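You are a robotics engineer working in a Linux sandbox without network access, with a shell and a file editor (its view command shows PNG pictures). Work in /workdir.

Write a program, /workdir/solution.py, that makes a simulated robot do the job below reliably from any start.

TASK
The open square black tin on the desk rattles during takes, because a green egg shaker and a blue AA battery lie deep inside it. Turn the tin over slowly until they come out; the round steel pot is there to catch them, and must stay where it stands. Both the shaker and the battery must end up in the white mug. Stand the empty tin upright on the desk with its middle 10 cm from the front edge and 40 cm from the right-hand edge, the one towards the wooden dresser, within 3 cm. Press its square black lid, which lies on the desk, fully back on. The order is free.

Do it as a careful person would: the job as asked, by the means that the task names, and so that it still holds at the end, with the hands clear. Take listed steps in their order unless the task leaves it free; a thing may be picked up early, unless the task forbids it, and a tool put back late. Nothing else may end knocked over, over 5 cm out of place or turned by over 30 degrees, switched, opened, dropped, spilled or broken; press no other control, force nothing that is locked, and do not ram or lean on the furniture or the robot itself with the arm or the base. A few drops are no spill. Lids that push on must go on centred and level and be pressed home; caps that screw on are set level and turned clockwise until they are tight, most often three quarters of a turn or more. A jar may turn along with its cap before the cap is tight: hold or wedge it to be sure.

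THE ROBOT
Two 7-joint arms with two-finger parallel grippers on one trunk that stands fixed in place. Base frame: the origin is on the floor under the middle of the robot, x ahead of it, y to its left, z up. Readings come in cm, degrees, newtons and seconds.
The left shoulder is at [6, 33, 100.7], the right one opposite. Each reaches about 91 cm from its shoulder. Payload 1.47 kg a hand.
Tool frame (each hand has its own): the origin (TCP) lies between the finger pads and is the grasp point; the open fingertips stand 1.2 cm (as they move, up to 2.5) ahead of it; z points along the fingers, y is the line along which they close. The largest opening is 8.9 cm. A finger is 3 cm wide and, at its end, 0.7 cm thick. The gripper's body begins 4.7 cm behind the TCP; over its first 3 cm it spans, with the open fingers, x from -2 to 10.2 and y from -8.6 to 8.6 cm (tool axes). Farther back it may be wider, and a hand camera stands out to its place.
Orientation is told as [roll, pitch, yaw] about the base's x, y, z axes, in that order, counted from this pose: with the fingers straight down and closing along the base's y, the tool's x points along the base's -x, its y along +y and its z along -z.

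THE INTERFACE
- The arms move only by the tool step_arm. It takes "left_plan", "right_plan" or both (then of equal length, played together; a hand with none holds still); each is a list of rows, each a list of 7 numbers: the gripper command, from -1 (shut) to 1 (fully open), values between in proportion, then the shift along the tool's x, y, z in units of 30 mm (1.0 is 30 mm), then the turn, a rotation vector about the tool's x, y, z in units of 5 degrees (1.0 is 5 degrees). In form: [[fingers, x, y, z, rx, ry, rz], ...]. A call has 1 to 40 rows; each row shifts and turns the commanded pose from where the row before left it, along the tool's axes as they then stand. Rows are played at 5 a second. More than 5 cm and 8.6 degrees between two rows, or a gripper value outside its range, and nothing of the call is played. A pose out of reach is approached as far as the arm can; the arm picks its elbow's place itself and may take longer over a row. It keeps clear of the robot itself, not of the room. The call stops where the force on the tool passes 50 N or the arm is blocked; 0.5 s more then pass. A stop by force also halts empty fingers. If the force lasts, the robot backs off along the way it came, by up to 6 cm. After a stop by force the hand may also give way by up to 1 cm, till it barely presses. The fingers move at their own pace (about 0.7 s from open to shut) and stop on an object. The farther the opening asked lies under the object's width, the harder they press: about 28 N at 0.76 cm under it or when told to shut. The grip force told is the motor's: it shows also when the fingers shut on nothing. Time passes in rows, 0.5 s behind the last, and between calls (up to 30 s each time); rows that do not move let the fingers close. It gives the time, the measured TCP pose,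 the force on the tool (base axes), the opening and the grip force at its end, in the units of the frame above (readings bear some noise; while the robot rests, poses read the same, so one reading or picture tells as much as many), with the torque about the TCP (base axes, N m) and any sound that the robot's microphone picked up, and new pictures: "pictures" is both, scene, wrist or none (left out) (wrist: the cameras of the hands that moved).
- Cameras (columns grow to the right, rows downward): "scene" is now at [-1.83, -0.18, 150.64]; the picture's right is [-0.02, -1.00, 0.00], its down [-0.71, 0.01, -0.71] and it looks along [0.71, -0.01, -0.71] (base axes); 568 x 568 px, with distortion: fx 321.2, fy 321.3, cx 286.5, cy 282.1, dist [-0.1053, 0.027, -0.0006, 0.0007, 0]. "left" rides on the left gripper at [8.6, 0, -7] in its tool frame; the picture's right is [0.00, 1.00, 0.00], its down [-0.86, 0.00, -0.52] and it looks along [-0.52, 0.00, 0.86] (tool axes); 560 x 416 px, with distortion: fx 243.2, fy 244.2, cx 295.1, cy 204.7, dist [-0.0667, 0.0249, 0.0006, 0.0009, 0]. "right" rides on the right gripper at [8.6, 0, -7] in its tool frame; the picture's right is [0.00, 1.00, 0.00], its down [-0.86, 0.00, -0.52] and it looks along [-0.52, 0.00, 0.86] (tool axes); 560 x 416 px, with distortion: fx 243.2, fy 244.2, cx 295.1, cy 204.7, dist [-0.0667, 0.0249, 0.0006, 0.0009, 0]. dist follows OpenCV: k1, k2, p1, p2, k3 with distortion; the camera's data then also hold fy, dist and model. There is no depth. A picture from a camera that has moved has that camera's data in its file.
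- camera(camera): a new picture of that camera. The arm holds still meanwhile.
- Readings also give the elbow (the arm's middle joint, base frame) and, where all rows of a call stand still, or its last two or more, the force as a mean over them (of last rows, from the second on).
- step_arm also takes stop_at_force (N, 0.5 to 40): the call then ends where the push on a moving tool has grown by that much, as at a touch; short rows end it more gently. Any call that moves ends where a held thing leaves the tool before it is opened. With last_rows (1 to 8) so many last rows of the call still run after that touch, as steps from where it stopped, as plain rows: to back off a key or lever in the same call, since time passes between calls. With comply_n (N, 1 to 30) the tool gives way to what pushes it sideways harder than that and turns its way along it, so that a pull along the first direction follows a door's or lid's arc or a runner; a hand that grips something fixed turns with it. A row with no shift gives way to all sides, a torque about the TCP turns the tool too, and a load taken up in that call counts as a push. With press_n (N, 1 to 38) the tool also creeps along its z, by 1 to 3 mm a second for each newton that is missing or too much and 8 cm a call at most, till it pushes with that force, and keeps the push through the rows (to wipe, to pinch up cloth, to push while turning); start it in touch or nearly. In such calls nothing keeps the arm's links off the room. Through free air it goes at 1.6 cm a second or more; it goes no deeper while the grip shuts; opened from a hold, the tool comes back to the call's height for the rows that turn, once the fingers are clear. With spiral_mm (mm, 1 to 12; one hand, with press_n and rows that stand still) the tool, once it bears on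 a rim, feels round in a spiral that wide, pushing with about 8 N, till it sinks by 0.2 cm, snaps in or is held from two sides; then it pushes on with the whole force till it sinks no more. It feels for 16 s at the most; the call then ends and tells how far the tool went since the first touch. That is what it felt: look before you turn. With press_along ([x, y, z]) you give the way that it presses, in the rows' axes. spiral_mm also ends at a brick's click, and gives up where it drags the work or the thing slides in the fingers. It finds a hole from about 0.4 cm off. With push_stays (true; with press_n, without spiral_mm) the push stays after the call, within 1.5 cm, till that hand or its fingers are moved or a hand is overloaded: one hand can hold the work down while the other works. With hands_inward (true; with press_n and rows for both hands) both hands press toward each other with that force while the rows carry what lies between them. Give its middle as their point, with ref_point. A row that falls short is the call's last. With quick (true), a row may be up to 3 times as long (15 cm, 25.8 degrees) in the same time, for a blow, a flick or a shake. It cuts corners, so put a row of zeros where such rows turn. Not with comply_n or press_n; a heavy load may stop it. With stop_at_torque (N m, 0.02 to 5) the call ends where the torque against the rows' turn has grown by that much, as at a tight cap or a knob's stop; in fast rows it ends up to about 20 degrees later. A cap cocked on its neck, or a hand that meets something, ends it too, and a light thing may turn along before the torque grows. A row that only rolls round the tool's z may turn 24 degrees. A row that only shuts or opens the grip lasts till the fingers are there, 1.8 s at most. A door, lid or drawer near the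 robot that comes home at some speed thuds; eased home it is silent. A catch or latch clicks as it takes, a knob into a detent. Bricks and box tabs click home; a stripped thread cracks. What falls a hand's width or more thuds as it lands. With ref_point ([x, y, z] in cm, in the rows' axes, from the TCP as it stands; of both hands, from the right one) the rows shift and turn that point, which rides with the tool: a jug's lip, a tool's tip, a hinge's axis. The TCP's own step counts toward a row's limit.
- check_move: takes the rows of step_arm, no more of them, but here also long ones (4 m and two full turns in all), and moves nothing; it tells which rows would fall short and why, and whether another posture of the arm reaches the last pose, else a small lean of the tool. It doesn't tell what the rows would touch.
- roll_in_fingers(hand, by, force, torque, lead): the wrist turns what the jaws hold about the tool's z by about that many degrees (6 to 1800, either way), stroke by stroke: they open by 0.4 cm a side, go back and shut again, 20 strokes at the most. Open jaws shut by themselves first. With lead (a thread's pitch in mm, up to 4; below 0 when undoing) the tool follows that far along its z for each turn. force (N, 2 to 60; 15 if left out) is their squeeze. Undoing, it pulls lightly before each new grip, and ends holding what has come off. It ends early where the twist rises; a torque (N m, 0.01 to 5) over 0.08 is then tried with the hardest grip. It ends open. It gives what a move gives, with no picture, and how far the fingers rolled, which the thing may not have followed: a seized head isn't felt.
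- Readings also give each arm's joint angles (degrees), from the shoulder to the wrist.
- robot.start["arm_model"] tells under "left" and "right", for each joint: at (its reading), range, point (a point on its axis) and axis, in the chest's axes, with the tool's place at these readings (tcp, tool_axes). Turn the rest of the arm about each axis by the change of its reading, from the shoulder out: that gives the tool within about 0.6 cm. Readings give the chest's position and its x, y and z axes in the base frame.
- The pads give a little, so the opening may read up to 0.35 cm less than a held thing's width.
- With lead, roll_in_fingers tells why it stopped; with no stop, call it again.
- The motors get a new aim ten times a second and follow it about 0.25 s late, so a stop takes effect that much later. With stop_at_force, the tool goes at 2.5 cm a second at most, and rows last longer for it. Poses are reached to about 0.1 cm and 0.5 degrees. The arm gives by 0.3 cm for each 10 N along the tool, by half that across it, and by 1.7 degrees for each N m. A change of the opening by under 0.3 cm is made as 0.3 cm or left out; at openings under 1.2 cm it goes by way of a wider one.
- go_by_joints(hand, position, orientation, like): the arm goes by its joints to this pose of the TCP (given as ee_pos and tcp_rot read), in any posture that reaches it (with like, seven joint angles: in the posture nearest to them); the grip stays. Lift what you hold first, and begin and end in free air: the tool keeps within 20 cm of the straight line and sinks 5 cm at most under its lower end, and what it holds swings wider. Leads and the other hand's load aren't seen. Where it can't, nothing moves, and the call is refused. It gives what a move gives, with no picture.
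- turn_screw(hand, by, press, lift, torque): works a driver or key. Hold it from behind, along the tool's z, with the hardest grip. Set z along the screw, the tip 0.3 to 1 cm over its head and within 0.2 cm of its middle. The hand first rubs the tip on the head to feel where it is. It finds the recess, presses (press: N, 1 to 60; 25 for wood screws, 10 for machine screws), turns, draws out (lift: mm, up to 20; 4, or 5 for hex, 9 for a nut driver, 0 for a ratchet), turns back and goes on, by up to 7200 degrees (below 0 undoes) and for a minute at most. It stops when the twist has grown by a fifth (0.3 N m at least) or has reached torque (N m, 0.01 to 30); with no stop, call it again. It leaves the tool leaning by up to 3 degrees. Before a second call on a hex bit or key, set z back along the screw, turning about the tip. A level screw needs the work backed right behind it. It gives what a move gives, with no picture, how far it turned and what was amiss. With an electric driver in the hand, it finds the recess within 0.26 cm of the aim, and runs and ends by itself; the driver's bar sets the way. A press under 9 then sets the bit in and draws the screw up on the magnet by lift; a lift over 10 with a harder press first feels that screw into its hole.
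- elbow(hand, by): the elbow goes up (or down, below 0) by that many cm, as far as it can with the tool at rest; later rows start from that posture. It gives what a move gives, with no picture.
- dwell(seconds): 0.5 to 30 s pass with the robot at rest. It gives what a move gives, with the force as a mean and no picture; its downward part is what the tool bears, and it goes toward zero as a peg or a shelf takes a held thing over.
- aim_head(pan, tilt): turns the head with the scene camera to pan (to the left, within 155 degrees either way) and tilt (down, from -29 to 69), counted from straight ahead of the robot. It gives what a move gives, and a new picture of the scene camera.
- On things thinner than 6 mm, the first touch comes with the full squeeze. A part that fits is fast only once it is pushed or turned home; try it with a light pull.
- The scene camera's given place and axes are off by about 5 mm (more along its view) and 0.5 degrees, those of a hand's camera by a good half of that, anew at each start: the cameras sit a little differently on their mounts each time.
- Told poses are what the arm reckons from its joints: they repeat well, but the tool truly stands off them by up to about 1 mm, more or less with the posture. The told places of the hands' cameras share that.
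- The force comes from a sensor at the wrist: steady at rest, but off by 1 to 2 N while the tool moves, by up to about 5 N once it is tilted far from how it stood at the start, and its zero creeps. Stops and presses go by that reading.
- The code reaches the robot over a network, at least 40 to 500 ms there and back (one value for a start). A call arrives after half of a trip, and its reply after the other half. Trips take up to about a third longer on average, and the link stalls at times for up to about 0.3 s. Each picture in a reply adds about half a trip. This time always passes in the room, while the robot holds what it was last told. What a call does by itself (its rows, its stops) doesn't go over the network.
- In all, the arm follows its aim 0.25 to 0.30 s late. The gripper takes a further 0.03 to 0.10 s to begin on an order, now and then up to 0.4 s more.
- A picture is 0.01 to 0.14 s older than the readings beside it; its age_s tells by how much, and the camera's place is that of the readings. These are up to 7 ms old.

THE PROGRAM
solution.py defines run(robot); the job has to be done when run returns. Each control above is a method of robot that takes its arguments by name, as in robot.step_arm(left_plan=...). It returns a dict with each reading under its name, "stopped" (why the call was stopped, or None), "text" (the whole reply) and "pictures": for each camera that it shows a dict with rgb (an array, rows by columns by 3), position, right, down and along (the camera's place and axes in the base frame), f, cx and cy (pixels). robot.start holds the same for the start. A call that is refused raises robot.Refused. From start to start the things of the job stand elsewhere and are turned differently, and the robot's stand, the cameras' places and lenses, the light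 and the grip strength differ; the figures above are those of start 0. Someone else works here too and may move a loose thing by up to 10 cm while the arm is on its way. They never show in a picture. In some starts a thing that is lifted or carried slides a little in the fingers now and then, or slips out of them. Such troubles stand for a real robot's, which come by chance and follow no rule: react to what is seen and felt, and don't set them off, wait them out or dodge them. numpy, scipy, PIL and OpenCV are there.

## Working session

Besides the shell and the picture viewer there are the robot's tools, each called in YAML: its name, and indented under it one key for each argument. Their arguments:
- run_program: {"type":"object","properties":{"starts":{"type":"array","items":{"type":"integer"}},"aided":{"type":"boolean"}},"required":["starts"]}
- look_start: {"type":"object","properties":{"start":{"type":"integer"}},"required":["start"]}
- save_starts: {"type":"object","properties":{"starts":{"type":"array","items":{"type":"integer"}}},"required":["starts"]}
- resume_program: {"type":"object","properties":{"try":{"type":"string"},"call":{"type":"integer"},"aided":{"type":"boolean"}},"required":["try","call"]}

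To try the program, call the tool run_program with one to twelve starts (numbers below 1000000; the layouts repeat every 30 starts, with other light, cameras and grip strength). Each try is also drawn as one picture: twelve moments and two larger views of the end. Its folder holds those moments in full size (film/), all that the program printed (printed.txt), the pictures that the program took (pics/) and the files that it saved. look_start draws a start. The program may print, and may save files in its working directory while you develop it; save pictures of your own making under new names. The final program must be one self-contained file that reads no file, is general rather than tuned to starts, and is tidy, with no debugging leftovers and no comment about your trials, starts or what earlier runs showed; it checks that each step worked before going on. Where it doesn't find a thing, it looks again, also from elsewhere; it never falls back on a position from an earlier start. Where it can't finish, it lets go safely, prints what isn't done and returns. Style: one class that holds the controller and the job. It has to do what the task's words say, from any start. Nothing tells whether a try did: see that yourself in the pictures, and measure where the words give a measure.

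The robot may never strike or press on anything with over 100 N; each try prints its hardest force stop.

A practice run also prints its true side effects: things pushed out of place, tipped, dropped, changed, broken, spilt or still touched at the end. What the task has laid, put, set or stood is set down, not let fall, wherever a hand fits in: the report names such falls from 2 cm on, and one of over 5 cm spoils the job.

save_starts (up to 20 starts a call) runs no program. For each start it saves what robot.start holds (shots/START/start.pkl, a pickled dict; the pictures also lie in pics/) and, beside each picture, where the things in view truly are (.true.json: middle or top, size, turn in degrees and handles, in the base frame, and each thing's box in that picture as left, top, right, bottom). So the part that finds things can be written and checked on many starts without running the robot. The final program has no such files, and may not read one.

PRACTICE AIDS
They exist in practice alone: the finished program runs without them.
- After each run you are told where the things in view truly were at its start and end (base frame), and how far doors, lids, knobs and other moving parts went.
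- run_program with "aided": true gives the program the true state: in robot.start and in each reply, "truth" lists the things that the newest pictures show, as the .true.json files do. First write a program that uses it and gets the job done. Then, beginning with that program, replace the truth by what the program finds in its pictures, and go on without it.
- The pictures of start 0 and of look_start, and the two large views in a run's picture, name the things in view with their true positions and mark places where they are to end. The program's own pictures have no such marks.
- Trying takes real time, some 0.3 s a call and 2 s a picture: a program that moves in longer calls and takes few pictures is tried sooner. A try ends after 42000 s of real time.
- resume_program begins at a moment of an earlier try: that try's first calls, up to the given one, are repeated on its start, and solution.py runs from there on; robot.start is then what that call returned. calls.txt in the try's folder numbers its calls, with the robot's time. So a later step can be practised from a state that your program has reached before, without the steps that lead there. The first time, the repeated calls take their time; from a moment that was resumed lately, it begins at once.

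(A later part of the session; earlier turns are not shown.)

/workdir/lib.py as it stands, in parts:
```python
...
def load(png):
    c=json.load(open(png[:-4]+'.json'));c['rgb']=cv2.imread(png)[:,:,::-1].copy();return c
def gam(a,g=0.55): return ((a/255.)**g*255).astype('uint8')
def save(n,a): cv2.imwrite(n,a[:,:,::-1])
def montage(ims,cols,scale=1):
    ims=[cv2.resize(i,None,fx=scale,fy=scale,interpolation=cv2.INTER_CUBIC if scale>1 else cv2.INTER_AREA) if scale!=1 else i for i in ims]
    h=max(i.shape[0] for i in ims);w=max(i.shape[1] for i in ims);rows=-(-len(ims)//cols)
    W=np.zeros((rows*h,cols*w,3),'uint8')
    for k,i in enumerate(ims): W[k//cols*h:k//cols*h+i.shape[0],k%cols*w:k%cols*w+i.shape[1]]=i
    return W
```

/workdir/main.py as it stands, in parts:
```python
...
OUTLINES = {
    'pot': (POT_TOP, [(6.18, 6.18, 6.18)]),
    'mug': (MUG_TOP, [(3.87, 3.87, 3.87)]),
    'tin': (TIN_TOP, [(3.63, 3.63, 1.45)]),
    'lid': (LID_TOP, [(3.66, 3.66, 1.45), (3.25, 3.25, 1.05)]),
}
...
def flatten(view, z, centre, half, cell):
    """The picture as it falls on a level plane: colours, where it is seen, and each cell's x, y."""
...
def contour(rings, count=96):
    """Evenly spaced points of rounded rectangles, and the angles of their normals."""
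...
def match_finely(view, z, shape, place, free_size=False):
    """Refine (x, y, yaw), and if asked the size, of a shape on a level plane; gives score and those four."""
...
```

```bash
cd /workdir && cat dbg.py mk.py lg.sh; ls runs 2>/dev/null | tail -20; ls tmp | head -80
```

```text
# ======== debugging layer ========
import pickle, traceback
np.set_printoptions(precision=2, suppress=True, linewidth=200)
NAMES={'tin':'tea tin','pot':'cleaning tank','mug':'mug','lid':'lid','shaker':'egg shaker','battery':'aa cell'}
class Spy:
    def __init__(s,robot):
        s._r=robot; s.start=robot.start; s.Refused=robot.Refused; s.T={}; s.log=open('log.txt','w'); s.n=0; s.job=None; s.take(robot.start); s.el=0
    def say(s,*a,loud=False):
        t=' '.join(str(round(float(x),2)) if isinstance(x,(float,np.floating)) else str(x) for x in a); s.log.write(f'[{s.n}] {t}\n'); s.log.flush()
        if loud: print(f'[{s.n}]',t)
    def take(s,r):
        for t in r.get('truth') or []:
            n=t['name']; o=s.T.get(n)
            if o and n in('tea tin','lid','cleaning tank','mug') and s.job and min(s.job.opening['right'],8)==8 and o.get('free') and np.linalg.norm(np.subtract(o['centre'],t['centre']))>0.6:
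                s.say('MOVED',n,o['centre'],o['yaw'],'->',t['centre'],t['yaw'],t['tilt'],'seen',o['n'],loud=True)
            s.T[n]={**t,'free':True,'n':s.n}
        if s.job and s.job.opening['right']<8:
            for n in('tea tin','lid'):
                if n in s.T: s.T[n]['free']=False
    def __getattr__(s,k):
        f=getattr(s._r,k)
        def g(**kw):
            r=f(**kw); s.n+=1; s.take(r)
            if k!='camera':
                h='left' if 'left_plan' in kw or kw.get('hand')=='left' else 'right'
                heard=[l for l in r['text'].split('\n') if l.startswith('heard')]
                s.say('  ',k[:4],h[0],np.array(r[h+'_ee_pos']),np.round(r[h+'_tcp_rot']),'g',r[h+'_finger_gap'],'F',np.round(r[h+'_force'],1),'q',np.round(r[h+'_joint angles']).astype(int),'el',np.round(r[h+'_elbow']).astype(int),r['stopped'] or '',*heard)
                if r['stopped'] and 'stop_at_force' not in kw: s.say('STOP',r['stopped'],loud=True)
                if any('thud' in x for x in heard): s.say(*heard,loud=True)
            return r
        return g
    def where(s,name):
        t=s.T.get(NAMES[name])
        if not t: return np.zeros(3)
        c=np.array(t['centre'][:2])
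        if name=='mug' and t.get('handles'):
            h=np.array(t['handles'][0][:2])-c; c=c-1.9*h/np.linalg.norm(h)
        return np.r_[c,t['yaw']]
class Dbg(TinJob):
    DATA=[]
    def keep(s,tag,views,**k):
        s.DATA.append(dict(tag=tag,views=views,n=s.robot.n,truth={n:dict(s.robot.T[n]) for n in list(NAMES.values())+['desk top'] if n in s.robot.T},at={a:b.copy() for a,b in s.at.items()},pose={h:s.pose(h) for h in SHOULDER},state=dict(camera_error='{'+','.join(f'{h!r}:np.array({e.tolist()})' for h,e in s.camera_error.items())+'}',front=repr(s.front and float(s.front)),goal='None' if s.goal is None else f'np.array({s.goal.tolist()})'),**k))
    def note(s,tag,*a):
        S=s.robot
        if tag=='see':
            name,view,score,place=a; e=place-S.where(name); e[2]=wrap(e[2],90) if name in('tin','lid') else 0
            S.say('see',name,score,'err',e); s.keep('see '+name,[view],place=place)
        elif tag=='item':
            name,views,place=a; s.keep('item '+name,views,place=place); t=S.T.get(NAMES[name],{})
            S.say('item',name,place and (place[0]-t.get('centre',0),round(bearing(place[1]))),'true',S.where(name)-S.where('pot')*[1,1,0],t.get('centre',[0,0,0])[2],t.get('tilt'),'pot err',(s.at['pot']-S.where('pot'))[:2])
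        elif tag=='desk':
            t=S.T.get('desk top',{'top':[0,0]}); S.say('desk err',a[1]-(t['top'][0]-8.8),a[2]-(t['top'][1]-57),*a[3:]); s.keep('desk',[a[0]])
        elif tag=='plan':
            p=a[2]; S.say('plan',a[0],a[1],p and (Rotation.from_matrix(p[1]@fingers_down(0)).as_euler('xyz',degrees=True).round(),round(float(p[2]),2),p[3]))
        elif a and isinstance(a[-1],dict):
            s.keep(tag,[a[-1]]); n={'held':'tin','carry':a[0]}.get(tag,'lid'); h='left' if tag=='carry' else 'right'; p,R=s.pose(h); t=S.T.get(NAMES[n])
            S.say(tag,n,t and (R.T@(t['centre']-p),t['tilt'],S.n-t['n']),*([S.where('lid')-S.where('tin')] if n=='lid' else []))
        else: S.say(tag,*a)
    def look(s,hand):
        v=TinJob.look(s,hand)
        if not s.at: s.keep('survey',[v])
        return v
def run(robot):
    spy=Spy(robot); job=spy.job=Dbg(spy)
    try: ENTRY(job)
    except Exception as e:
        spy.say('FAILED',repr(e),loud=True); spy.say(traceback.format_exc())
    finally: pickle.dump(Dbg.DATA,open('data.pkl','wb'))
def ENTRY(job): job.run()
"""mk.py [run_dir call 'code']: build solution.py with the debugging layer; optionally resume with the job's state at that call"""
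import sys,pickle,numpy as np
s=open('main.py').read()+open('dbg.py').read()
if len(sys.argv)>1:
    D=[d for d in pickle.load(open(f'runs/{sys.argv[1]}/data.pkl','rb')) if d['n']<=int(sys.argv[2])]; d=D[-1]
    st=d.get('state',{})
    s+=f"\ndef ENTRY(job):\n    job.robot.n={sys.argv[2]}\n    job.at={{k:np.array(v) for k,v in { {k:v.tolist() for k,v in d['at'].items()} }.items()}}\n    job.robot.T.update({ {k:v for k,v in d['truth'].items()} })\n"
    s+="    job.opening={h:OPEN if job.gap(h)>8.7 else 0 for h in SHOULDER}\n"
    for k,v in st.items(): s+=f"    job.{k}={v}\n"
    s+='\n'.join('    '+l for l in sys.argv[3].split('\n'))+'\n'
open('solution.py','w').write(s); compile(s,'s','exec')
#!/bin/bash
# lg.sh run [from to]: notes only, and moves between the given call numbers
awk -v a=${2:-0} -v b=${3:-0} '/^\[/{n=substr($1,2)+0; mv=($0 ~ /^\[[0-9]+\]    /); if(n>=a && (b==0 || n<=b) && (!mv || b>0)) print}' runs/$1/log.txt | sed 's/stopped in row \([0-9]*\) ([a-z]* hand): /STOP\1 /; s/array//g; s/  */ /g' | cut -c1-${W:-170}
003_start0
004_start2
005_start0
006_start0
007_start0
008_start0
009_start0
010_start1
010_start19
010_start2
010_start4
011_start1
012_start1
013_start1
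013_start7
014_start19
014_start3
014_start7
a.png
b.png
c.png
c1.py
g.py
k1.py
k2.py
k3.py
k4.py
m0.png
m1.png
m1.py
m2.png
m2.py
p.py
s1.py
s2.py
t1.py
t2.py
t3.py
t4.py
t5.py
v1.py
v2.py
v3.py
```

```bash
cd /workdir && sed -n 338,540p main.py
```

```text
    @staticmethod
    def corrected(view, error):
        """The view with its camera shifted (cm) and turned (degrees) in the tool's axes."""
        twist = Rotation.from_rotvec(view['tool'] @ np.radians(error[3:])).as_matrix()
        axes = {name: twist @ view[name] for name in ('right', 'down', 'along')}
        return {**view, **axes, 'position': view['position'] + view['tool'] @ error[:3]}

    def search(self, name, views, centre, half):
        """The best place for a thing in these views, clear of the other things."""
        z, rings = OUTLINES[name]
        yaws = np.arange(-45, 45, 5) if name in ('tin', 'lid') else [0]
        total = 0
        for view in views:
            image, seen, grid = flatten(view, z, centre, np.add(half, FOOT[name] + 1), 0.2)
            scores = match_everywhere(edge_field(image, seen, 0.8), contour(rings), yaws, 0.2)
            total = total + (ndimage.maximum_filter(scores, (1, 5, 5)) + scores / 4 if len(views) > 1 else scores)
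        for other, place in self.at.items():
            if other != name:
                total[:, np.linalg.norm(grid - place[:2], axis=-1) < FOOT[name] + FOOT[other] - 1] = 0
        k, i, j = np.unravel_index(total.argmax(), total.shape)
        return np.r_[grid[i, j], yaws[k]]

    def measure(self, name, view, centre, half):
        z, rings = OUTLINES[name]
        score, place = match_finely(view, z, contour(rings), self.search(name, [view], centre, half))
        return score, np.r_[place[:2], wrap(place[2], 90) if name in ('tin', 'lid') else 0]

    def survey(self):
        views = []
        for hand, y in (('left', 24.0), ('right', -14.0)):
            self.travel(hand, np.array([50.0, y, 108.0]), fingers_down(0))
            views.append(self.look(hand))
        for name in OUTLINES:
            self.at[name] = self.search(name, views, (64, 5), (12, 42))

    def find(self, name, hand, yaw=180):
        """Look at a thing from close above; look around if it is not where it was last seen."""
        z = OUTLINES[name][0]
        distance = max(TRAVEL + 1 - z, 8)
        last = self.at[name][:2]
        detours = [(0, 0, 0), (0, 0, 7), (-3, 9, 7), (-3, -9, 7), (6, 0, 7)]
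        for dx, dy, higher in detours:
            spot, half = last + [dx, dy], 12
            for _ in range(3):
                self.travel(hand, *self.facing(hand, np.r_[spot, z], yaw, (4, 0, distance + higher)))
                view = self.look(hand)
                score, place = self.measure(name, view, spot, half)
                self.note('see', name, view, score, place)
                if score < SURE[name] - 0.1:
                    break
                if np.linalg.norm(place[:2] - spot) < 2 and not higher:
                    if score < SURE[name]:
                        break
                    self.at[name] = place
                    return view
                spot, half, higher = place[:2], 4, 0
        raise Trouble(f'the {name} was not found')

    def calibrate(self, hand, name, yaws):
        """Find how the camera sits on its mount, from one rim seen from several sides."""
        z, rings = OUTLINES[name]
        shape = contour(rings, 48)

        def rim(p):
            return np.c_[spin(shape[0], p[2]) * p[3] + p[:2], np.full(len(shape[0]), z)]

        def misfit(x):
            parts = [(project(self.corrected(view, x[:6]), rim(np.r_[x[6:], fit[2], 1])) - project(view, rim(fit)))
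                     for view, fit in sightings]
            return np.r_[np.ravel(parts) / 7, x[:6] / 0.3 * 0.7]

        for _ in range(3):
            sightings = []
            for yaw in yaws:
                view = self.find(name, hand, yaw)
                sightings.append((view, match_finely(view, z, contour(rings), self.at[name], True)[1]))
            result = optimize.least_squares(misfit, np.r_[np.zeros(6), self.at[name][:2]])
            error = 7 * np.sqrt(np.mean(result.fun[:-6] ** 2))
            self.note('calibrated', hand, result.x, error)
            if error < 1.5 and np.abs(result.x[:6]).max() < 1.2:
                self.camera_error[hand] = result.x[:6]
                self.at[name][:2] = result.x[6:]
                return
            yaws = yaws[::-1]
        raise Trouble(f'the {hand} camera gave no consistent views of the {name}')

    def find_desk_edges(self):
        """The desk is grey-blue; the floor and the dresser beyond its edges are brown."""
        tin = self.at['tin']
        for side, yaw in ((-10, 180), (-13, 200), (-6, 215)):
            self.travel('right', *self.facing('right', np.array([tin[0] - 5, tin[1] + side, 100.0]), yaw))
            view = self.look('right')
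            image, seen, grid = flatten(view, DESK, (62, -35), (20, 32), 0.25)
            warmth = np.where(seen, (image[..., 0] - image[..., 2]) / (image[..., 0] + image[..., 2] + 10), np.nan)
            xs, ys = grid[:, 0, 0], grid[0, :, 1]
            front, front_step = self.strongest_step(warmth[:, np.abs(ys - tin[1] - side) < 16], xs)
            right, right_step = self.strongest_step(warmth[(xs > front + 1) & (xs < front + 14)].T, ys)
            self.note('desk', view, front, right, front_step, right_step)
            if min(front_step, right_step) > 0.08:
                self.front = front
                self.goal = np.array([front + GOAL_FROM_FRONT, right + GOAL_FROM_RIGHT])
                return
        raise Trouble('the edges of the desk were not found')

    @staticmethod
    def strongest_step(warmth, ticks):
        """The row where warmth drops most all along it, and by how much."""
        band = sum(np.roll(warmth, k, 0) - np.roll(warmth, -k, 0) for k in range(1, 5)) / 4
        steps = np.percentile(np.nan_to_num(band[4:-4]), 35, axis=1) if band.size else np.zeros(1)
        return ticks[4 + steps.argmax()], steps.max()

    def look_down(self, centre):
        """Three views with the left camera above a spot."""
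        R = fingers_down(180, 20)
        views = []
        for side in (180, 60, -60):
            self.travel('left', np.r_[centre[:2] + 3 * heading(side), TRAVEL + 7] - R @ CAMERA, R, height=POT_TOP + 7)
            views.append(self.look('left'))
        return views

    @staticmethod
    def see_shaker(views, centre, within, floor):
        """The middle of the shaker's thick end and the direction to its thin end, or None."""
        cell, z, masks = 0.06, floor + RADIUS['shaker'], []
        for view in views:
            image, seen, grid = flatten(view, z, centre, within + 1, cell)
            r, g, b = np.moveaxis(cv2.GaussianBlur(image, (0, 0), 1.5), -1, 0)
            green = (g - np.maximum(r, (r + b) / 2)) / (g + 10) > 0.1
            masks.append(green & seen & (np.linalg.norm(grid - centre[:2], axis=-1) < within))
        mask = ndimage.binary_opening(ndimage.binary_fill_holes(np.sum(masks, 0) >= 2), iterations=5)
        labels, count = ndimage.label(mask)
        if not count:
            return None
        blob = np.argwhere(labels == np.bincount(labels[mask]).argmax()).astype(np.int32)
        body = cv2.fillConvexPoly(np.zeros(mask.shape, np.uint8), cv2.convexHull(blob[:, ::-1].copy()), 1)
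        if not 9 < body.sum() * cell ** 2 < 28:
            return None
        depth = ndimage.distance_transform_edt(body) * cell
        middle = grid[depth > depth.max() - 0.1].mean(0)
        axis = np.linalg.eigh(np.cov(grid[body > 0].T))[1][:, 1]
        axis *= 1 if axis @ (grid[body > 0].mean(0) - middle) > 0 else -1
        return np.r_[middle, z], np.r_[axis, 0]

    def see_battery(self, views, centre, within, floor):
        """The middle and axis of the battery, lying, standing or leaning on the pot's wall, or None."""
        def placed(guesses):
            x, y, yaw, slope = np.atleast_2d(guesses).T
            axes = np.c_[heading(yaw).T * np.cos(np.radians(slope))[:, None], np.sin(np.radians(slope))]
            return np.c_[x, y, floor + 2.5 * np.abs(axes[:, 2]) + RADIUS['battery'] * np.hypot(*axes[:, :2].T)], axes

        def score(guesses, fields):
            return np.mean([cylinder_match(view, field, *placed(guesses)) for view, field in zip(views, fields)], 0)

        ticks = np.arange(-within, within, 0.25)
        spots = np.array([spot for spot in itertools.product(ticks, ticks) if np.hypot(*spot) < within - 0.7])
        guesses = [np.c_[spots + centre[:2], np.full((len(spots), 2), pose)]
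                   for pose in [(yaw, 0) for yaw in range(0, 180, 7)] + [(0, 90)]]
        for slope in range(25, 90, 8):
            out = POT_INSIDE - 2.5 * np.cos(np.radians(slope)) - RADIUS['battery'] * np.sin(np.radians(slope))
            guesses.append([[*(centre[:2] + out * heading(yaw)), yaw, slope] for yaw in range(0, 360, 3)])
        coarse, fine = [[edge_field(view['rgb'].astype(np.float32), np.ones(view['rgb'].shape[:2], bool), spread)
                         for view in views] for spread in (1.5, 0.8)]
        found = []
        for group in guesses:
            scores = score(group, coarse)
            found.append((scores.max(), np.array(group[scores.argmax()], float)))
        results = []
        for _, guess in sorted(found, key=lambda entry: -entry[0])[:5]:
            steps = np.diag([0.15, 0.15, 4, 4])[:3 if guess[3] == 0 else 4]
            result = optimize.minimize(lambda k: -score(guess + k @ steps, fine)[0], np.zeros(len(steps)),
                                       method='Nelder-Mead',
                                       options=dict(initial_simplex=np.eye(len(steps) + 1, len(steps), -1), xatol=0.05))
            results.append((-result.fun, guess + result.x @ steps))
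        best, guess = max(results, key=lambda entry: entry[0])
        self.note('battery score', best, guess[3])
        return tuple(part[0] for part in placed(guess)) if best > 0.5 else None

    def see_in_pot(self, item):
        pot = self.at['pot']
        views = self.look_down(pot)
        score, place = self.measure('pot', views[-1], pot[:2], 3)
        if score < SURE['pot'] or np.linalg.norm(place[:2] - pot[:2]) > 1:
            self.find('pot', 'left')
            views = self.look_down(self.at['pot'])
        pot = self.at['pot'] = np.mean([self.measure('pot', view, self.at['pot'][:2], 1)[1] for view in views], 0)
        see = self.see_shaker if item == 'shaker' else self.see_battery
        place = see(views, pot, POT_INSIDE + 0.1, POT_FLOOR)
        self.note('item', item, views, place)
        return place

    # ---- pouring ----

    def holding(self, hand, width, what):
        if abs(self.gap(hand) - width) > 0.45:
            raise Trouble(f'the {what} is not in the fingers')

    def pour(self):
        self.find('tin', 'right')
        tin, pot = self.at['tin'], self.at['pot']
        ready = np.array([54.0, -12.0, 100.0]), fingers_down(180, 78)
        self.travel('right', ready[0], fingers_down(180, 15))
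        self.change_posture(ready[0], fingers_down(180, 15), REACHING_POSTURE)
```

```bash
cd /workdir && cat tmp/v2.py tmp/v3.py; ./lg.sh 014_start3 195 260 | cut -c1-190; cat shots/3/*scene*.true.json 2>/dev/null | head -c 100; ls shots | head -40
```

```text
import sys; sys.path.insert(0,'/workdir')
from lib import *
ims=[]
for r in sys.argv[2:]:
  for d in pickle.load(open(f'runs/{r}/data.pkl','rb')):
    if any(d['tag'].startswith(t) for t in sys.argv[1].split(',')):
      for v in d['views']:
        im=gam(v['rgb'],0.65).copy(); cv2.putText(im,f"{r[-8:]} {d['tag']} {d['n']}",(5,20),0,0.6,(255,255,0),2); ims.append(im)
save('tmp/a.png',montage(ims,min(len(ims),3 if len(ims)<10 else 4),1 if len(ims)<10 else .8))
import sys; sys.path.insert(0,'/workdir')
from lib import *
ims=[]
for spec in sys.argv[1:]:
  r,ns=spec.split(':'); ns=[int(n) for n in ns.split(',')]
  for d in pickle.load(open(f'runs/{r}/data.pkl','rb')):
    if d['n'] in ns:
      for v in d['views']:
        im=gam(v['rgb'],0.65).copy(); cv2.putText(im,f"{r} {d['tag']} {d['n']}",(5,20),0,0.6,(255,255,0),2); ims.append(im)
save('tmp/a.png',montage(ims,min(len(ims),3 if len(ims)<10 else 4),1 if len(ims)<10 else .8))
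[195] step l [66.71 10.56 83.51] [-16. 0. 119.] g 1.96 F [0.2 0.1 0.1] q [ 15 36 10 92 -27 45 -20] el [ 27 26 121] 
[196] step l [67.79 11.09 79.28] [-16. 0. 119.] g 1.96 F [ 0.4 -0.1 0.3] q [ 15 42 9 90 -28 42 -19] el [ 28 26 119] STOP15 the force on the tool changed by as much as was
[196] short battery [-0.05 -0.06 0.08]
[197] step l [67.78 11.07 79.29] [-16. 0. 119.] g 1.4 F [ 0.4 -0.3 0.3] q [ 15 42 9 90 -28 42 -19] el [ 28 26 119] 
[198] step l [67.29 10.83 81.3 ] [-16. -0. 119.] g 1.4 F [ 0.4 -0.2 -0.3] q [ 15 39 10 91 -28 44 -20] el [ 28 26 120] 
[198] lifted battery 1.4
[199] step l [65.55 9.9 87.82] [-16. -0. 119.] g 1.4 F [ 0.3 -0.3 -0.1] q [ 16 31 11 92 -25 50 -21] el [ 25 27 123] 
[200] step l [64.62 31.09 94.78] [ 0. 0. 119.] g 1.4 F [ 0.8 0.3 -0.4] q [ -8 24 12 89 -5 67 -56] el [ 22 34 126] 
[201] see mug 0.88 err [-0.08 0.08 0. ]
[202] step l [66.57 27.74 90.04] [ -0. 0. 119.] g 1.4 F [ 0.4 0. -0.4] q [ -4 30 12 87 -7 63 -52] el [ 25 33 123] 
[203] carry battery (([-0.49, -0.07, 2.24]), 2, 0)
[204] step l [66.58 27.74 84.01] [ 0. 0. 119.] g 1.4 F [0.4 0. 0.5] q [ -4 34 11 91 -8 55 -52] el [ 27 34 122] STOP23 the force on the tool changed by as much as was aske
[204] release battery 84.01 4.54
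[205] step l [66.58 27.74 84.2 ] [ -0. 0. 119.] g 1.4 F [ 0.2 0.4 -0.2] q [ -4 34 11 91 -8 55 -52] el [ 27 34 122] 
[206] step l [66.59 27.74 84.21] [ -0. 0. 119.] g 1.88 F [ 0.3 0.2 -0.2] q [ -4 34 11 91 -8 55 -52] el [ 27 34 122] 
[207] step l [66.55 27.76 91.1 ] [ 0. 0. 119.] g 1.88 F [ 0.6 -0.2 -0.7] q [ -4 30 12 86 -6 64 -52] el [ 25 33 124] 
[208] step l [66.58 27.76 91.2 ] [ -0. 0. 119.] g 8.88 F [ 0.6 -0.1 -0.2] q [ -4 30 12 86 -6 64 -52] el [ 25 33 124] 
[209] step l [ 45.92 39.97 103.95] [ 0. 0. -180.] g 8.88 F [ 0.7 0.4 -0.2] q [-13 -14 3 120 1 74 -10] el [ 4 32 130] 
[210] step r [ 68.05 -12.06 95.36] [ -0. 0. -180.] g 8.88 F [0. 0.1 0.5] q [ 30 41 -20 63 13 78 12] el [ 27 -23 120] 
[211] see tin 0.76 err [-0.02 -0.11 0. ]
[212] step r [ 72.15 -12.07 91.03] [ -0. 12. -180.] g 8.88 F [0.1 0.2 0.5] q [ 33 41 -21 74 12 56 12] el [ 26 -22 120] 
[213] step r [ 72.26 -12.23 85.87] [ -0. 12. -180.] g 8.88 F [0.1 0. 0.3] q [ 34 44 -22 77 15 50 10] el [ 27 -21 118] 
[214] step r [ 72.25 -12.18 85.88] [ 0. 12. -180.] g 7.36 F [ 0.3 -0.1 0.6] q [ 34 45 -22 77 15 50 11] el [ 27 -21 118] 
[215] step r [ 72.19 -12.18 86.61] [ 0. 12. -180.] g 7.36 F [-0.1 0. -2. ] q [ 34 44 -22 77 14 51 11] el [ 27 -21 118] 
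[216] step r [71.06 -8.22 86.92] [ -0. 12. 180.] g 7.36 F [ 0.2 0. -1.9] q [ 37 44 -22 76 14 51 15] el [ 26 -20 118] 
[217] step r [70.99 -8.24 86.85] [ -0. 12. 180.] g 7.36 F [ 0.3 0.1 -1.8] q [ 37 44 -22 76 14 52 15] el [ 26 -20 118] 
[218] step r [70.99 -8.25 85.89] [ 0. 12. 180.] g 7.36 F [ 0.2 0. -1.1] q [ 37 45 -22 77 14 50 15] el [ 26 -20 118] STOP13 the force on the tool changed by as much as was
[218] tin down [-0.01 0. -0.11]
[219] step r [71. -8.25 85.91] [ 0. 12. 180.] g 8.88 F [0.1 0.1 0.5] q [ 37 45 -22 76 14 50 15] el [ 26 -20 118] 
[220] step r [70.99 -8.29 90.88] [ 0. 12. 180.] g 8.88 F [0.2 0.3 0.3] q [ 37 42 -22 73 12 56 16] el [ 26 -21 119] 
[221] step r [ 68.19 -12.08 95.32] [ -0. 0. -180.] g 8.88 F [ 0.1 -0.1 0.3] q [ 30 41 -20 62 14 78 12] el [ 27 -23 119] 
[222] see tin 0.75 err [-0.01 -0.01 -0.94]
[223] step r [66.91 -8.11 95.28] [ 0. 0. 180.] g 8.88 F [0. 0.1 0.3] q [ 34 42 -20 61 13 79 16] el [ 26 -22 119] 
[224] see tin 0.76 err [-0. -0.07 -0. ]
[225] step r [ 68.59 -24.02 94.76] [ -0. -0. 180.] g 8.88 F [0.1 0.3 0.2] q [ 22 36 -21 73 13 74 1] el [ 26 -27 122] 
[226] see lid 0.49 err [ 0.18 0.09 -0.15]
[227] step r [ 73.17 -23.89 83.18] [ 0. 12. 180.] g 8.88 F [0.1 0.1 0.2] q [ 24 42 -21 85 17 44 -2] el [ 28 -25 119] 
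[228] step r [ 73.2 -23.88 78.25] [ 0. 12. -180.] g 8.88 F [0.1 0.2 0.5] q [ 23 47 -19 86 18 38 -2] el [ 30 -25 117] 
[229] step r [ 73.21 -23.87 78.32] [ 0. 12. -180.] g 8.16 F [0.1 0.2 0.6] q [ 23 47 -19 86 18 38 -2] el [ 29 -25 117] 
[230] step r [ 73.22 -23.88 80.31] [ 0. 12. -180.] g 8.16 F [0.1 0.1 0.2] q [ 23 45 -20 86 18 40 -2] el [ 29 -25 118] 
[231] step r [65.93 -8.11 93.64] [ -0. 12. 180.] g 8.16 F [0.1 0.1 0.2] q [ 41 30 -22 87 8 54 19] el [ 22 -22 124] 
[232] lid held lid (([-0.52, -0.1 , 1.36]), 1, 0) [-5.2 0.1 0. ]
[233] step r [71.01 -8.19 90.21] [ -0. 12. 180.] g 8.16 F [ 0. -0.1 0.5] q [ 36 42 -20 74 11 55 16] el [ 26 -21 119] 
[234] step r [70.88 -8.21 90.31] [ -0. 12. 180.] g 8.16 F [0.2 0.1 0.4] q [ 36 42 -20 74 11 56 16] el [ 26 -21 119] 
[235] step r [70.88 -8.19 90.19] [ 0. 12. -180.] g 8.16 F [0.2 0. 0.3] q [ 36 42 -21 74 10 56 17] el [ 26 -21 119] 
[236] step r [70.88 -8.14 90.33] [ -0. 12. 180.] g 8.16 F [0.3 0.2 0.2] q [ 36 42 -20 74 11 56 16] el [ 26 -21 119] 
[237] lid over lid (([-0.57, -0.14, 1.34]), 0, 0) [-0.3 0.1 0. ]
[238] step r [70.92 -8.18 89.58] [ 0. 12. -180.] g 8.16 F [0.6 0.2 1.1] q [ 37 42 -22 75 12 54 16] el [ 26 -21 119] STOP12 the force on the tool changed by as much as was
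[238] peck 0 0 True [ 0.02 -0.01 0.03]
[239] step r [70.87 -8.16 90.2 ] [ 0. 12. -180.] g 8.16 F [0.1 0.1 0.2] q [ 37 42 -22 75 12 55 16] el [ 26 -21 119] 
[240] step r [71.04 -8.17 90.29] [ -0. 12. 180.] g 8.16 F [0.2 0. 0.3] q [ 36 42 -22 73 13 56 15] el [ 26 -21 119] 
[241] step r [71.04 -8.16 90.27] [ 0. 12. -180.] g 8.16 F [0.1 0.2 0.4] q [ 37 42 -22 73 12 56 16] el [ 26 -21 119] 
[242] step r [71.05 -8.14 90.27] [ 0. 12. -180.] g 8.16 F [0.1 0.1 0.4] q [ 37 42 -22 74 12 55 16] el [ 26 -21 119] 
[243] step r [70.91 -8.15 90.13] [ 0. 12. -180.] g 8.16 F [0.1 0.2 0.4] q [ 37 42 -22 74 12 56 16] el [ 26 -21 119] 
[244] lid over lid (([-0.5 , -0.15, 1.36]), 0, 0) [-0.2 0.1 0. ]
[245] step r [71.03 -8.15 89.57] [ 0. 12. -180.] g 8.16 F [0.2 0.2 0.3] q [ 37 42 -22 74 12 55 16] el [ 26 -20 119] STOP11 the force on the tool changed by as much as was
[245] peck 0.12 0 True [0.01 0.02 0.02]
[246] step r [70.99 -8.22 90.16] [ -0. 12. 180.] g 8.16 F [0.2 0.1 0.3] q [ 37 42 -22 74 12 55 16] el [ 26 -21 119] 
[247] step r [70.79 -8.21 90.24] [ 0. 12. -180.] g 8.16 F [0.3 0. 0.3] q [ 37 42 -22 74 12 55 16] el [ 26 -21 119] 
[248] step r [70.79 -8.16 90.25] [ 0. 12. -180.] g 8.16 F [0.2 0.1 0.3] q [ 37 42 -22 74 12 56 16] el [ 26 -21 119] 
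[249] step r [70.78 -8.17 90.24] [ -0. 12. 179.] g 8.16 F [0.1 0.1 0.5] q [ 37 41 -22 75 12 55 16] el [ 26 -21 119] 
[250] step r [70.8 -8.12 90.27] [ 0. 12. -180.] g 8.16 F [0.2 0.1 0.5] q [ 37 42 -22 74 12 55 16] el [ 26 -21 119] 
[251] lid over lid (([-0.48, -0.13, 1.3 ]), 0, 0) [-0.2 0.1 0. ]
[252] step r [70.78 -8.11 89.6 ] [ 0. 12. -180.] g 8.16 F [0.5 0.1 0.9] q [ 37 42 -22 75 12 54 16] el [ 26 -21 119] STOP12 the force on the tool changed by as much as was
[252] peck -0.12 0 True [0. 0.06 0.05]
[253] step r [70.83 -8.15 90.22] [ -0. 12. -180.] g 8.16 F [0. 0.2 0.2] q [ 36 42 -21 74 12 56 16] el [ 26 -21 119] 
[254] step r [71.08 -8.13 90.21] [ 0. 12. -180.] g 8.16 F [0.3 0.1 0.3] q [ 37 42 -22 74 12 55 16] el [ 26 -21 119] 
[255] step r [71.1 -8.14 90.31] [ 0. 12. 180.] g 8.16 F [0.2 0.1 0.3] q [ 36 42 -22 73 12 56 16] el [ 26 -21 119] 
[256] step r [71.15 -8.19 90.17] [ -0. 12. -180.] g 8.16 F [0.2 0. 0.4] q [ 36 42 -21 74 12 55 16] el [ 26 -21 119] 
[257] step r [71.2 -8.21 90.33] [ 0. 12. -180.] g 8.16 F [0.2 0. 0.2] q [ 36 42 -21 72 12 57 16] el [ 26 -21 119] 
[258] lid over lid (([-0.59, -0.12, 1.34]), 0, 0) [0.1 0. 0. ]
[259] step r [71.2 -8.25 89.58] [ 0. 12. -180.] g 8.16 F [ 0.1 -0.2 0.4] q [ 36 43 -21 73 12 56 16] el [ 26 -21 119] STOP11 the force on the tool changed by as much as wa
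[259] peck 0.24 0 True [ 0.06 -0.08 0.03]
[260] step r [71.16 -8.19 90.25] [ 0. 12. -180.] g 8.16 F [0.3 0. 0.4] q [ 36 42 -21 73 12 56 16] el [ 26 -21 119] 
0
1
10
11
12
13
14
15
16
17
18
19
2
20
21
22
23
24
25
26
27
28
29
3
4
5
6
7
8
9
```

```bash
cd /workdir && python tmp/v3.py 014_start3:224,226,232,237,258 014_start7:144,146 ; cat lib.py | head -60; python - <<'E'
import json,glob
f=glob.glob('/workdir/shots/3/pics/*scene*.true.json')
print(f); d=json.load(open(f[0]))
for t in (d if isinstance(d,list) else d.get('things',d)): print(t)
E
```

```text
import numpy as np, pickle, json, cv2
from scipy.spatial.transform import Rotation as Rot
DOWN=np.diag([-1.,1.,-1.])
def rpy2R(rpy): return Rot.from_euler('xyz',rpy,degrees=True).as_matrix()@DOWN
def R2rpy(R): return Rot.from_matrix(R@DOWN).as_euler('xyz',degrees=True)
def rot(axis,deg):
    if isinstance(axis,str): axis=np.eye(3)['xyz'.index(axis)]
    a=np.asarray(axis,float); return Rot.from_rotvec(a/np.linalg.norm(a)*np.radians(deg)).as_matrix()
class Arm:
    def __init__(s,m,chest=(0,0,100.7)):
        s.q0=np.array(m['at']); s.rng=np.array(m['range']); s.pt=np.array(m['point'])+chest; s.ax=np.array(m['axis']); s.tcp=np.array(m['tcp'])+chest; s.R=np.array(m['tool_axes']).T
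    def fk(s,q):
        R=np.eye(3); t=np.zeros(3); P=[];A=[]
        for i in range(7):
            P.append(R@s.pt[i]+t); A.append(R@s.ax[i])
            r=rot(s.ax[i],q[i]-s.q0[i])
            t=t+R@(s.pt[i]-r@s.pt[i]); R=R@r
        return R@s.tcp+t,R@s.R,np.array(P),np.array(A)
    def ik(s,p,R,q,it=100):
        q=np.array(q,float)
        for _ in range(it):
            pp,RR,P,A=s.fk(q)
            e=np.r_[p-pp,20*Rot.from_matrix(R@RR.T).as_rotvec()]
            if np.linalg.norm(e)<0.01: break
            J=np.r_[np.cross(A,pp-P).T,20*A.T]
            dq=J.T@np.linalg.solve(J@J.T+4*np.eye(6),e)
            dq=np.degrees(dq); dq*=min(1,15/np.abs(dq).max())
            q=np.clip(q+dq,s.rng[:,0]+2,s.rng[:,1]-2)
        return q,np.linalg.norm(e)
def proj(cam,P):
    P=np.asarray(P,float)-np.array(cam['position'])
    x=P@np.array(cam['right']);y=P@np.array(cam['down']);z=P@np.array(cam['along'])
    x=x/z;y=y/z;k1,k2,p1,p2,k3=cam['dist'];r=x*x+y*y;d=1+k1*r+k2*r*r+k3*r**3
    return np.stack([cam['f']*(x*d+2*p1*x*y+p2*(r+2*x*x))+cam['cx'],cam['fy']*(y*d+p1*(r+2*y*y)+2*p2*x*y)+cam['cy']],-1)
def ray(cam,uv):
    K=np.array([[cam['f'],0,cam['cx']],[0,cam['fy'],cam['cy']],[0,0,1]])
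    n=cv2.undistortPointsIter(np.array(uv,float).reshape(-1,1,2),K,np.array(cam['dist'],float),None,None,(3,30,1e-6)).reshape(-1,2)
    return n[:,:1]*np.array(cam['right'])+n[:,1:]*np.array(cam['down'])+np.array(cam['along'])
def onz(cam,uv,z):
    d=ray(cam,uv);c=np.array(cam['position']);return c+d*((z-c[2])/d[:,2:])
def tri(obs):
    A=np.zeros((3,3));b=np.zeros(3)
    for cam,uv in obs:
        d=ray(cam,[uv])[0];d/=np.linalg.norm(d);M=np.eye(3)-np.outer(d,d);A+=M;b+=M@np.array(cam['position'])
    return np.linalg.solve(A,b)
def load(png):
    c=json.load(open(png[:-4]+'.json'));c['rgb']=cv2.imread(png)[:,:,::-1].copy();return c
def gam(a,g=0.55): return ((a/255.)**g*255).astype('uint8')
def save(n,a): cv2.imwrite(n,a[:,:,::-1])
def montage(ims,cols,scale=1):
    ims=[cv2.resize(i,None,fx=scale,fy=scale,interpolation=cv2.INTER_CUBIC if scale>1 else cv2.INTER_AREA) if scale!=1 else i for i in ims]
    h=max(i.shape[0] for i in ims);w=max(i.shape[1] for i in ims);rows=-(-len(ims)//cols)
    W=np.zeros((rows*h,cols*w,3),'uint8')
    for k,i in enumerate(ims): W[k//cols*h:k//cols*h+i.shape[0],k%cols*w:k%cols*w+i.shape[1]]=i
    return W
['/workdir/shots/3/pics/000_scene.true.json']
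{'name': 'tea tin', 'centre': [72.0, -12.0, 81.6], 'size': [7.4, 7.4, 11.3], 'yaw': -90.0, 'tilt': 0, 'foot_top_z': [76.0, 87.3], 'box': [302, 281, 326, 318]}
{'name': 'cleaning tank', 'centre': [66.8, 8.7, 79.8], 'size': [12.4, 12.3, 7.6], 'yaw': 111.0, 'tilt': 0, 'foot_top_z': [76.0, 83.6], 'box': [236, 296, 274, 335]}
{'name': 'desk top', 'top': [69.5, 8.5, 76.0], 'size': [104.0, 14.0], 'yaw': -90.0}
{'name': 'mug', 'centre': [66.7, 25.6, 80.7], 'size': [11.6, 7.8, 9.5], 'yaw': -91.0, 'tilt': 0, 'foot_top_z': [76.0, 85.5], 'handles': [[66.6, 20.2, 81.5]], 'box': [187, 296, 223, 331]}
{'name': 'acoustic guitar d string tuning peg', 'centre': [47.9, -40.3, 112.4], 'handles': [[47.9, -40.2, 112.4]], 'moves': 'turns', 'axis': [0.39, 0.92, 0.01], 'pivot': [47.1, -42.1, 112.4], 'now': 0.0, 'shut_open': [-720.0, 720.0], 'box': [448, 267, 461, 276]}
{'name': 'acoustic guitar a string tuning peg', 'centre': [46.9, -39.9, 108.4], 'handles': [[47.0, -39.8, 108.4]], 'moves': 'turns', 'axis': [0.39, 0.92, 0.01], 'pivot': [46.2, -41.7, 108.4], 'now': 0.0, 'shut_open': [-720.0, 720.0], 'box': [442, 283, 456, 291]}
{'name': 'acoustic guitar low e tuning peg', 'centre': [46.0, -39.4, 104.5], 'handles': [[46.0, -39.4, 104.5]], 'moves': 'turns', 'axis': [0.39, 0.92, 0.01], 'pivot': [45.2, -41.2, 104.5], 'now': 0.0, 'shut_open': [-720.0, 720.0], 'box': [437, 298, 450, 306]}
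{'name': 'acoustic guitar g string tuning peg', 'centre': [43.5, -50.8, 112.3], 'handles': [[43.5, -50.8, 112.3]], 'moves': 'turns', 'axis': [-0.39, -0.92, -0.01], 'pivot': [44.2, -49.0, 112.3], 'now': -0.0, 'shut_open': [-720.0, 720.0], 'box': [495, 279, 508, 287]}
{'name': 'acoustic guitar b string tuning peg', 'centre': [42.5, -50.4, 108.4], 'handles': [[42.5, -50.4, 108.4]], 'moves': 'turns', 'axis': [-0.39, -0.92, -0.01], 'pivot': [43.3, -48.6, 108.4], 'now': -0.0, 'shut_open': [-720.0, 720.0], 'box': [487, 294, 501, 303]}
{'name': 'acoustic guitar high e tuning peg', 'centre': [41.6, -49.9, 104.4], 'handles': [[41.6, -50.0, 104.4]], 'moves': 'turns', 'axis': [-0.39, -0.92, -0.01], 'pivot': [42.3, -48.1, 104.4], 'now': -0.0, 'shut_open': [-720.0, 720.0], 'box': [480, 309, 494, 317]}
```

View /workdir/tmp/a.png

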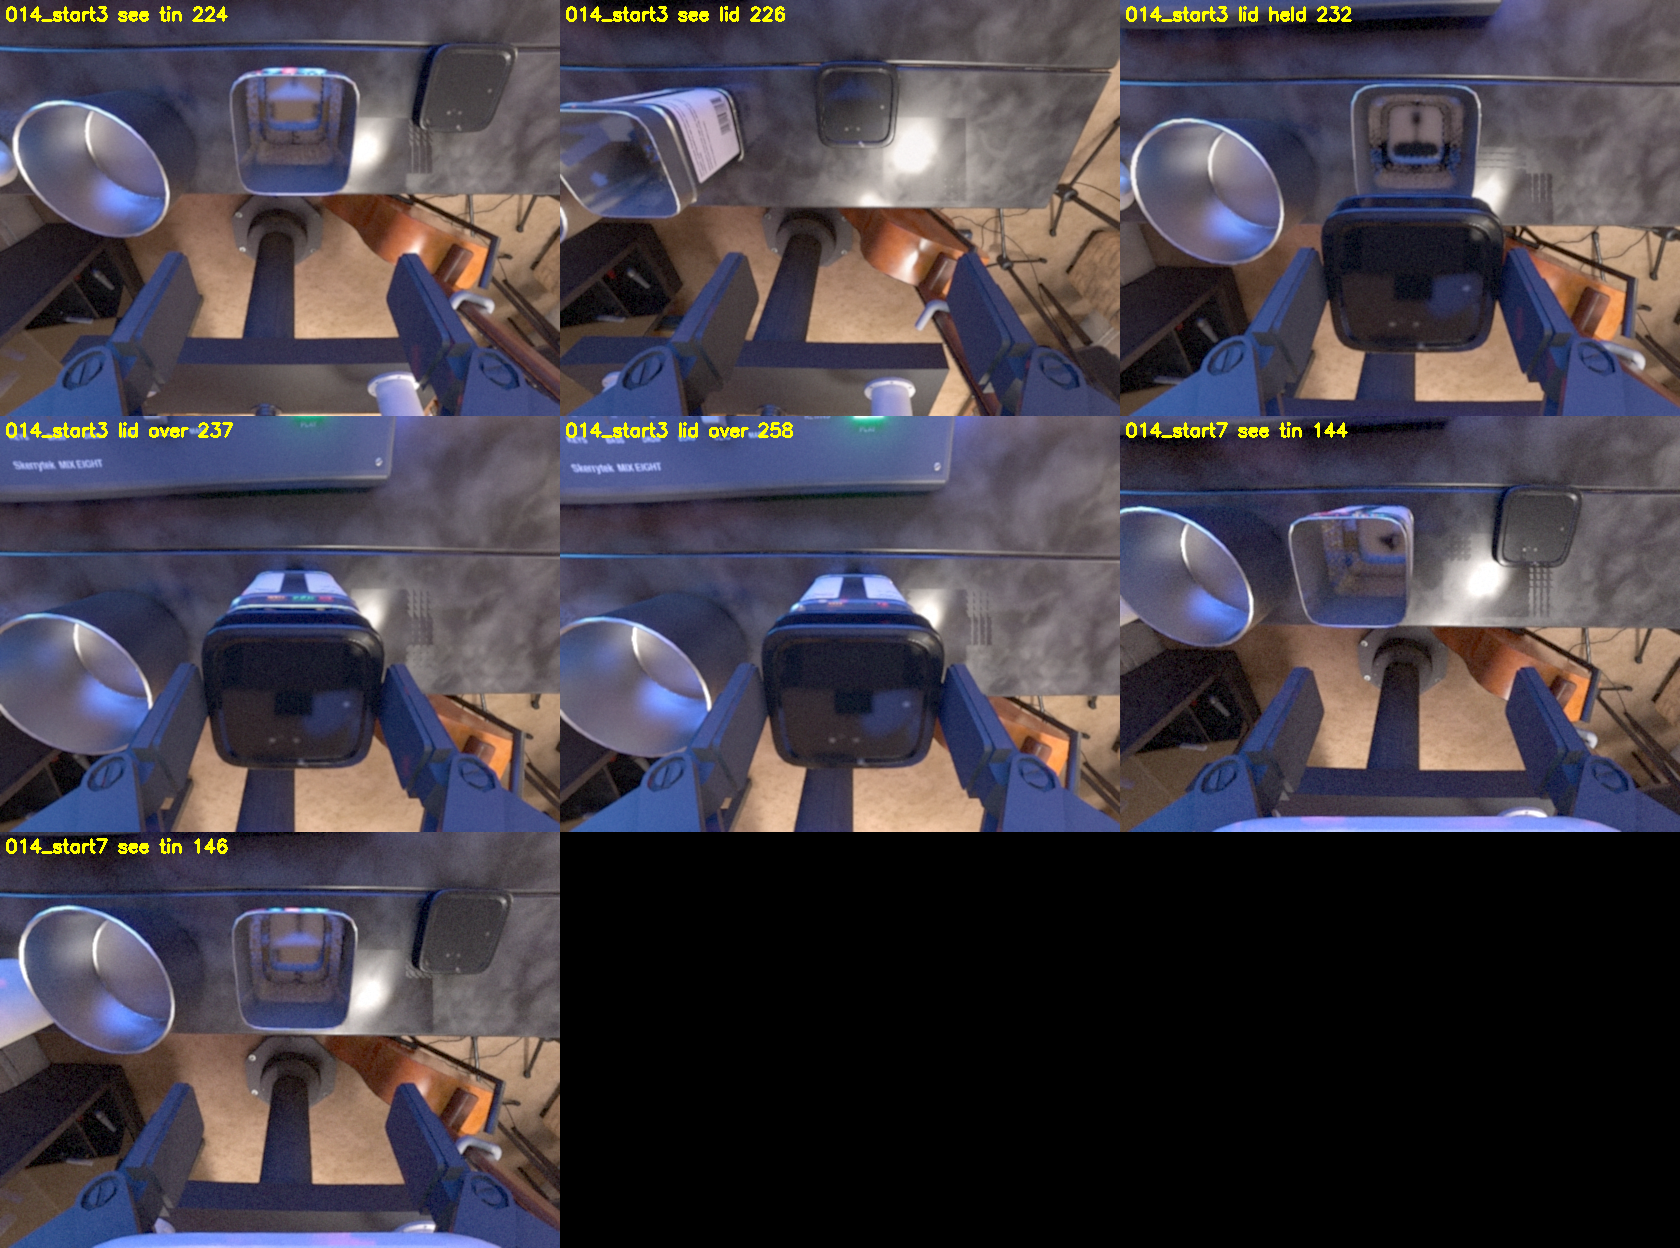

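```bash
cd /workdir && cat > tmp/l1.py <<'E'
import sys; sys.path.insert(0,'/workdir')
from lib import *
import main as M
np.set_printoptions(precision=2,suppress=True)
ims=[]
D=pickle.load(open('runs/014_start3/data.pkl','rb'))
for d in D:
    if d['tag'] in('lid held','lid over') or d['tag']=='see lid':
        v=d['views'][0]; t=d['truth']['lid']; c=np.array(t['centre'])
        z=c[2]+0.9 if d['tag']!='see lid' else 77.8
        rings=M.OUTLINES['lid'][1]
        s,p=M.match_finely(v,z,M.contour(rings),np.r_[c[:2],0])
        s2,p2=M.match_finely(v,z,M.contour(rings),np.r_[c[:2],0],True)
        print(d['tag'],d['n'],c,t['yaw'],t['tilt'],'tcp',d['pose']['right'][0],round(s,2),p-np.r_[c[:2],0,0],round(s2,2),p2-np.r_[c[:2],0,0])
        if len(ims)<3:
            im,seen,g=M.flatten(v,z,c[:2],6,0.025)
            im=gam(np.clip(im,0,255),0.5)[::-1,::-1].copy()
            for x,y in M.contour(rings,40)[0]: cv2.circle(im,(int(240-y/0.025),int(240-x/0.025)),1,(255,255,0),-1)
            ims.append(im)
save('tmp/a.png',montage(ims,3,1.2))
E
python tmp/l1.py
```

```text
see lid 226 [ 73.  -24.   76.9] -90.0 0 tcp [ 68.59 -24.02  94.76] 0.49 [ 0.17  0.08 -0.53  1.01] 0.52 [-0.05 -0.06 -0.01  1.03]
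lid held 232 [65.7 -8.  92.2] -90.0 1 tcp [65.93 -8.11 93.64] 0.37 [-0.12  0.01 -0.12  1.02] 0.43 [-0.05 -0.05 -0.03  1.03]
lid over 237 [70.6 -8.  88.9] -90.0 0 tcp [70.88 -8.14 90.33] 0.41 [-0.08 -0.02 -0.61  1.04] 0.46 [ 0.24  0.13 -1.11  1.09]
lid over 244 [70.7 -8.  88.7] -90.0 0 tcp [70.91 -8.15 90.13] 0.39 [-0.16 -0.02 -0.63  1.07] 0.45 [ 0.18  0.11 -0.99  1.1 ]
lid over 251 [70.6 -8.  88.9] -90.0 0 tcp [70.8  -8.12 90.27] 0.41 [-0.02  0.01 -0.9   1.03] 0.45 [ 0.24  0.16 -0.84  1.08]
lid over 258 [70.9 -8.1 88.9] -90.0 0 tcp [71.2  -8.21 90.33] 0.41 [-0.03 -0.02 -0.78  1.04] 0.43 [ 0.08  0.16 -0.11  1.06]
lid over 265 [70.5 -8.  88.7] -90.0 0 tcp [70.69 -8.14 90.14] 0.39 [-0.2   0.04 -0.46  1.01] 0.45 [ 0.11  0.15 -0.92  1.1 ]
lid over 272 [71.  -8.  88.8] -90.0 1 tcp [71.24 -8.13 90.28] 0.39 [-0.12  0.06  0.    1.04] 0.45 [ 0.21  0.18 -0.58  1.09]
lid over 279 [70.3 -8.  88.8] -90.0 0 tcp [70.57 -8.2  90.22] 0.4 [-0.07 -0.02 -0.67  1.06] 0.45 [ 0.03 -0.09 -0.01  1.04]
```

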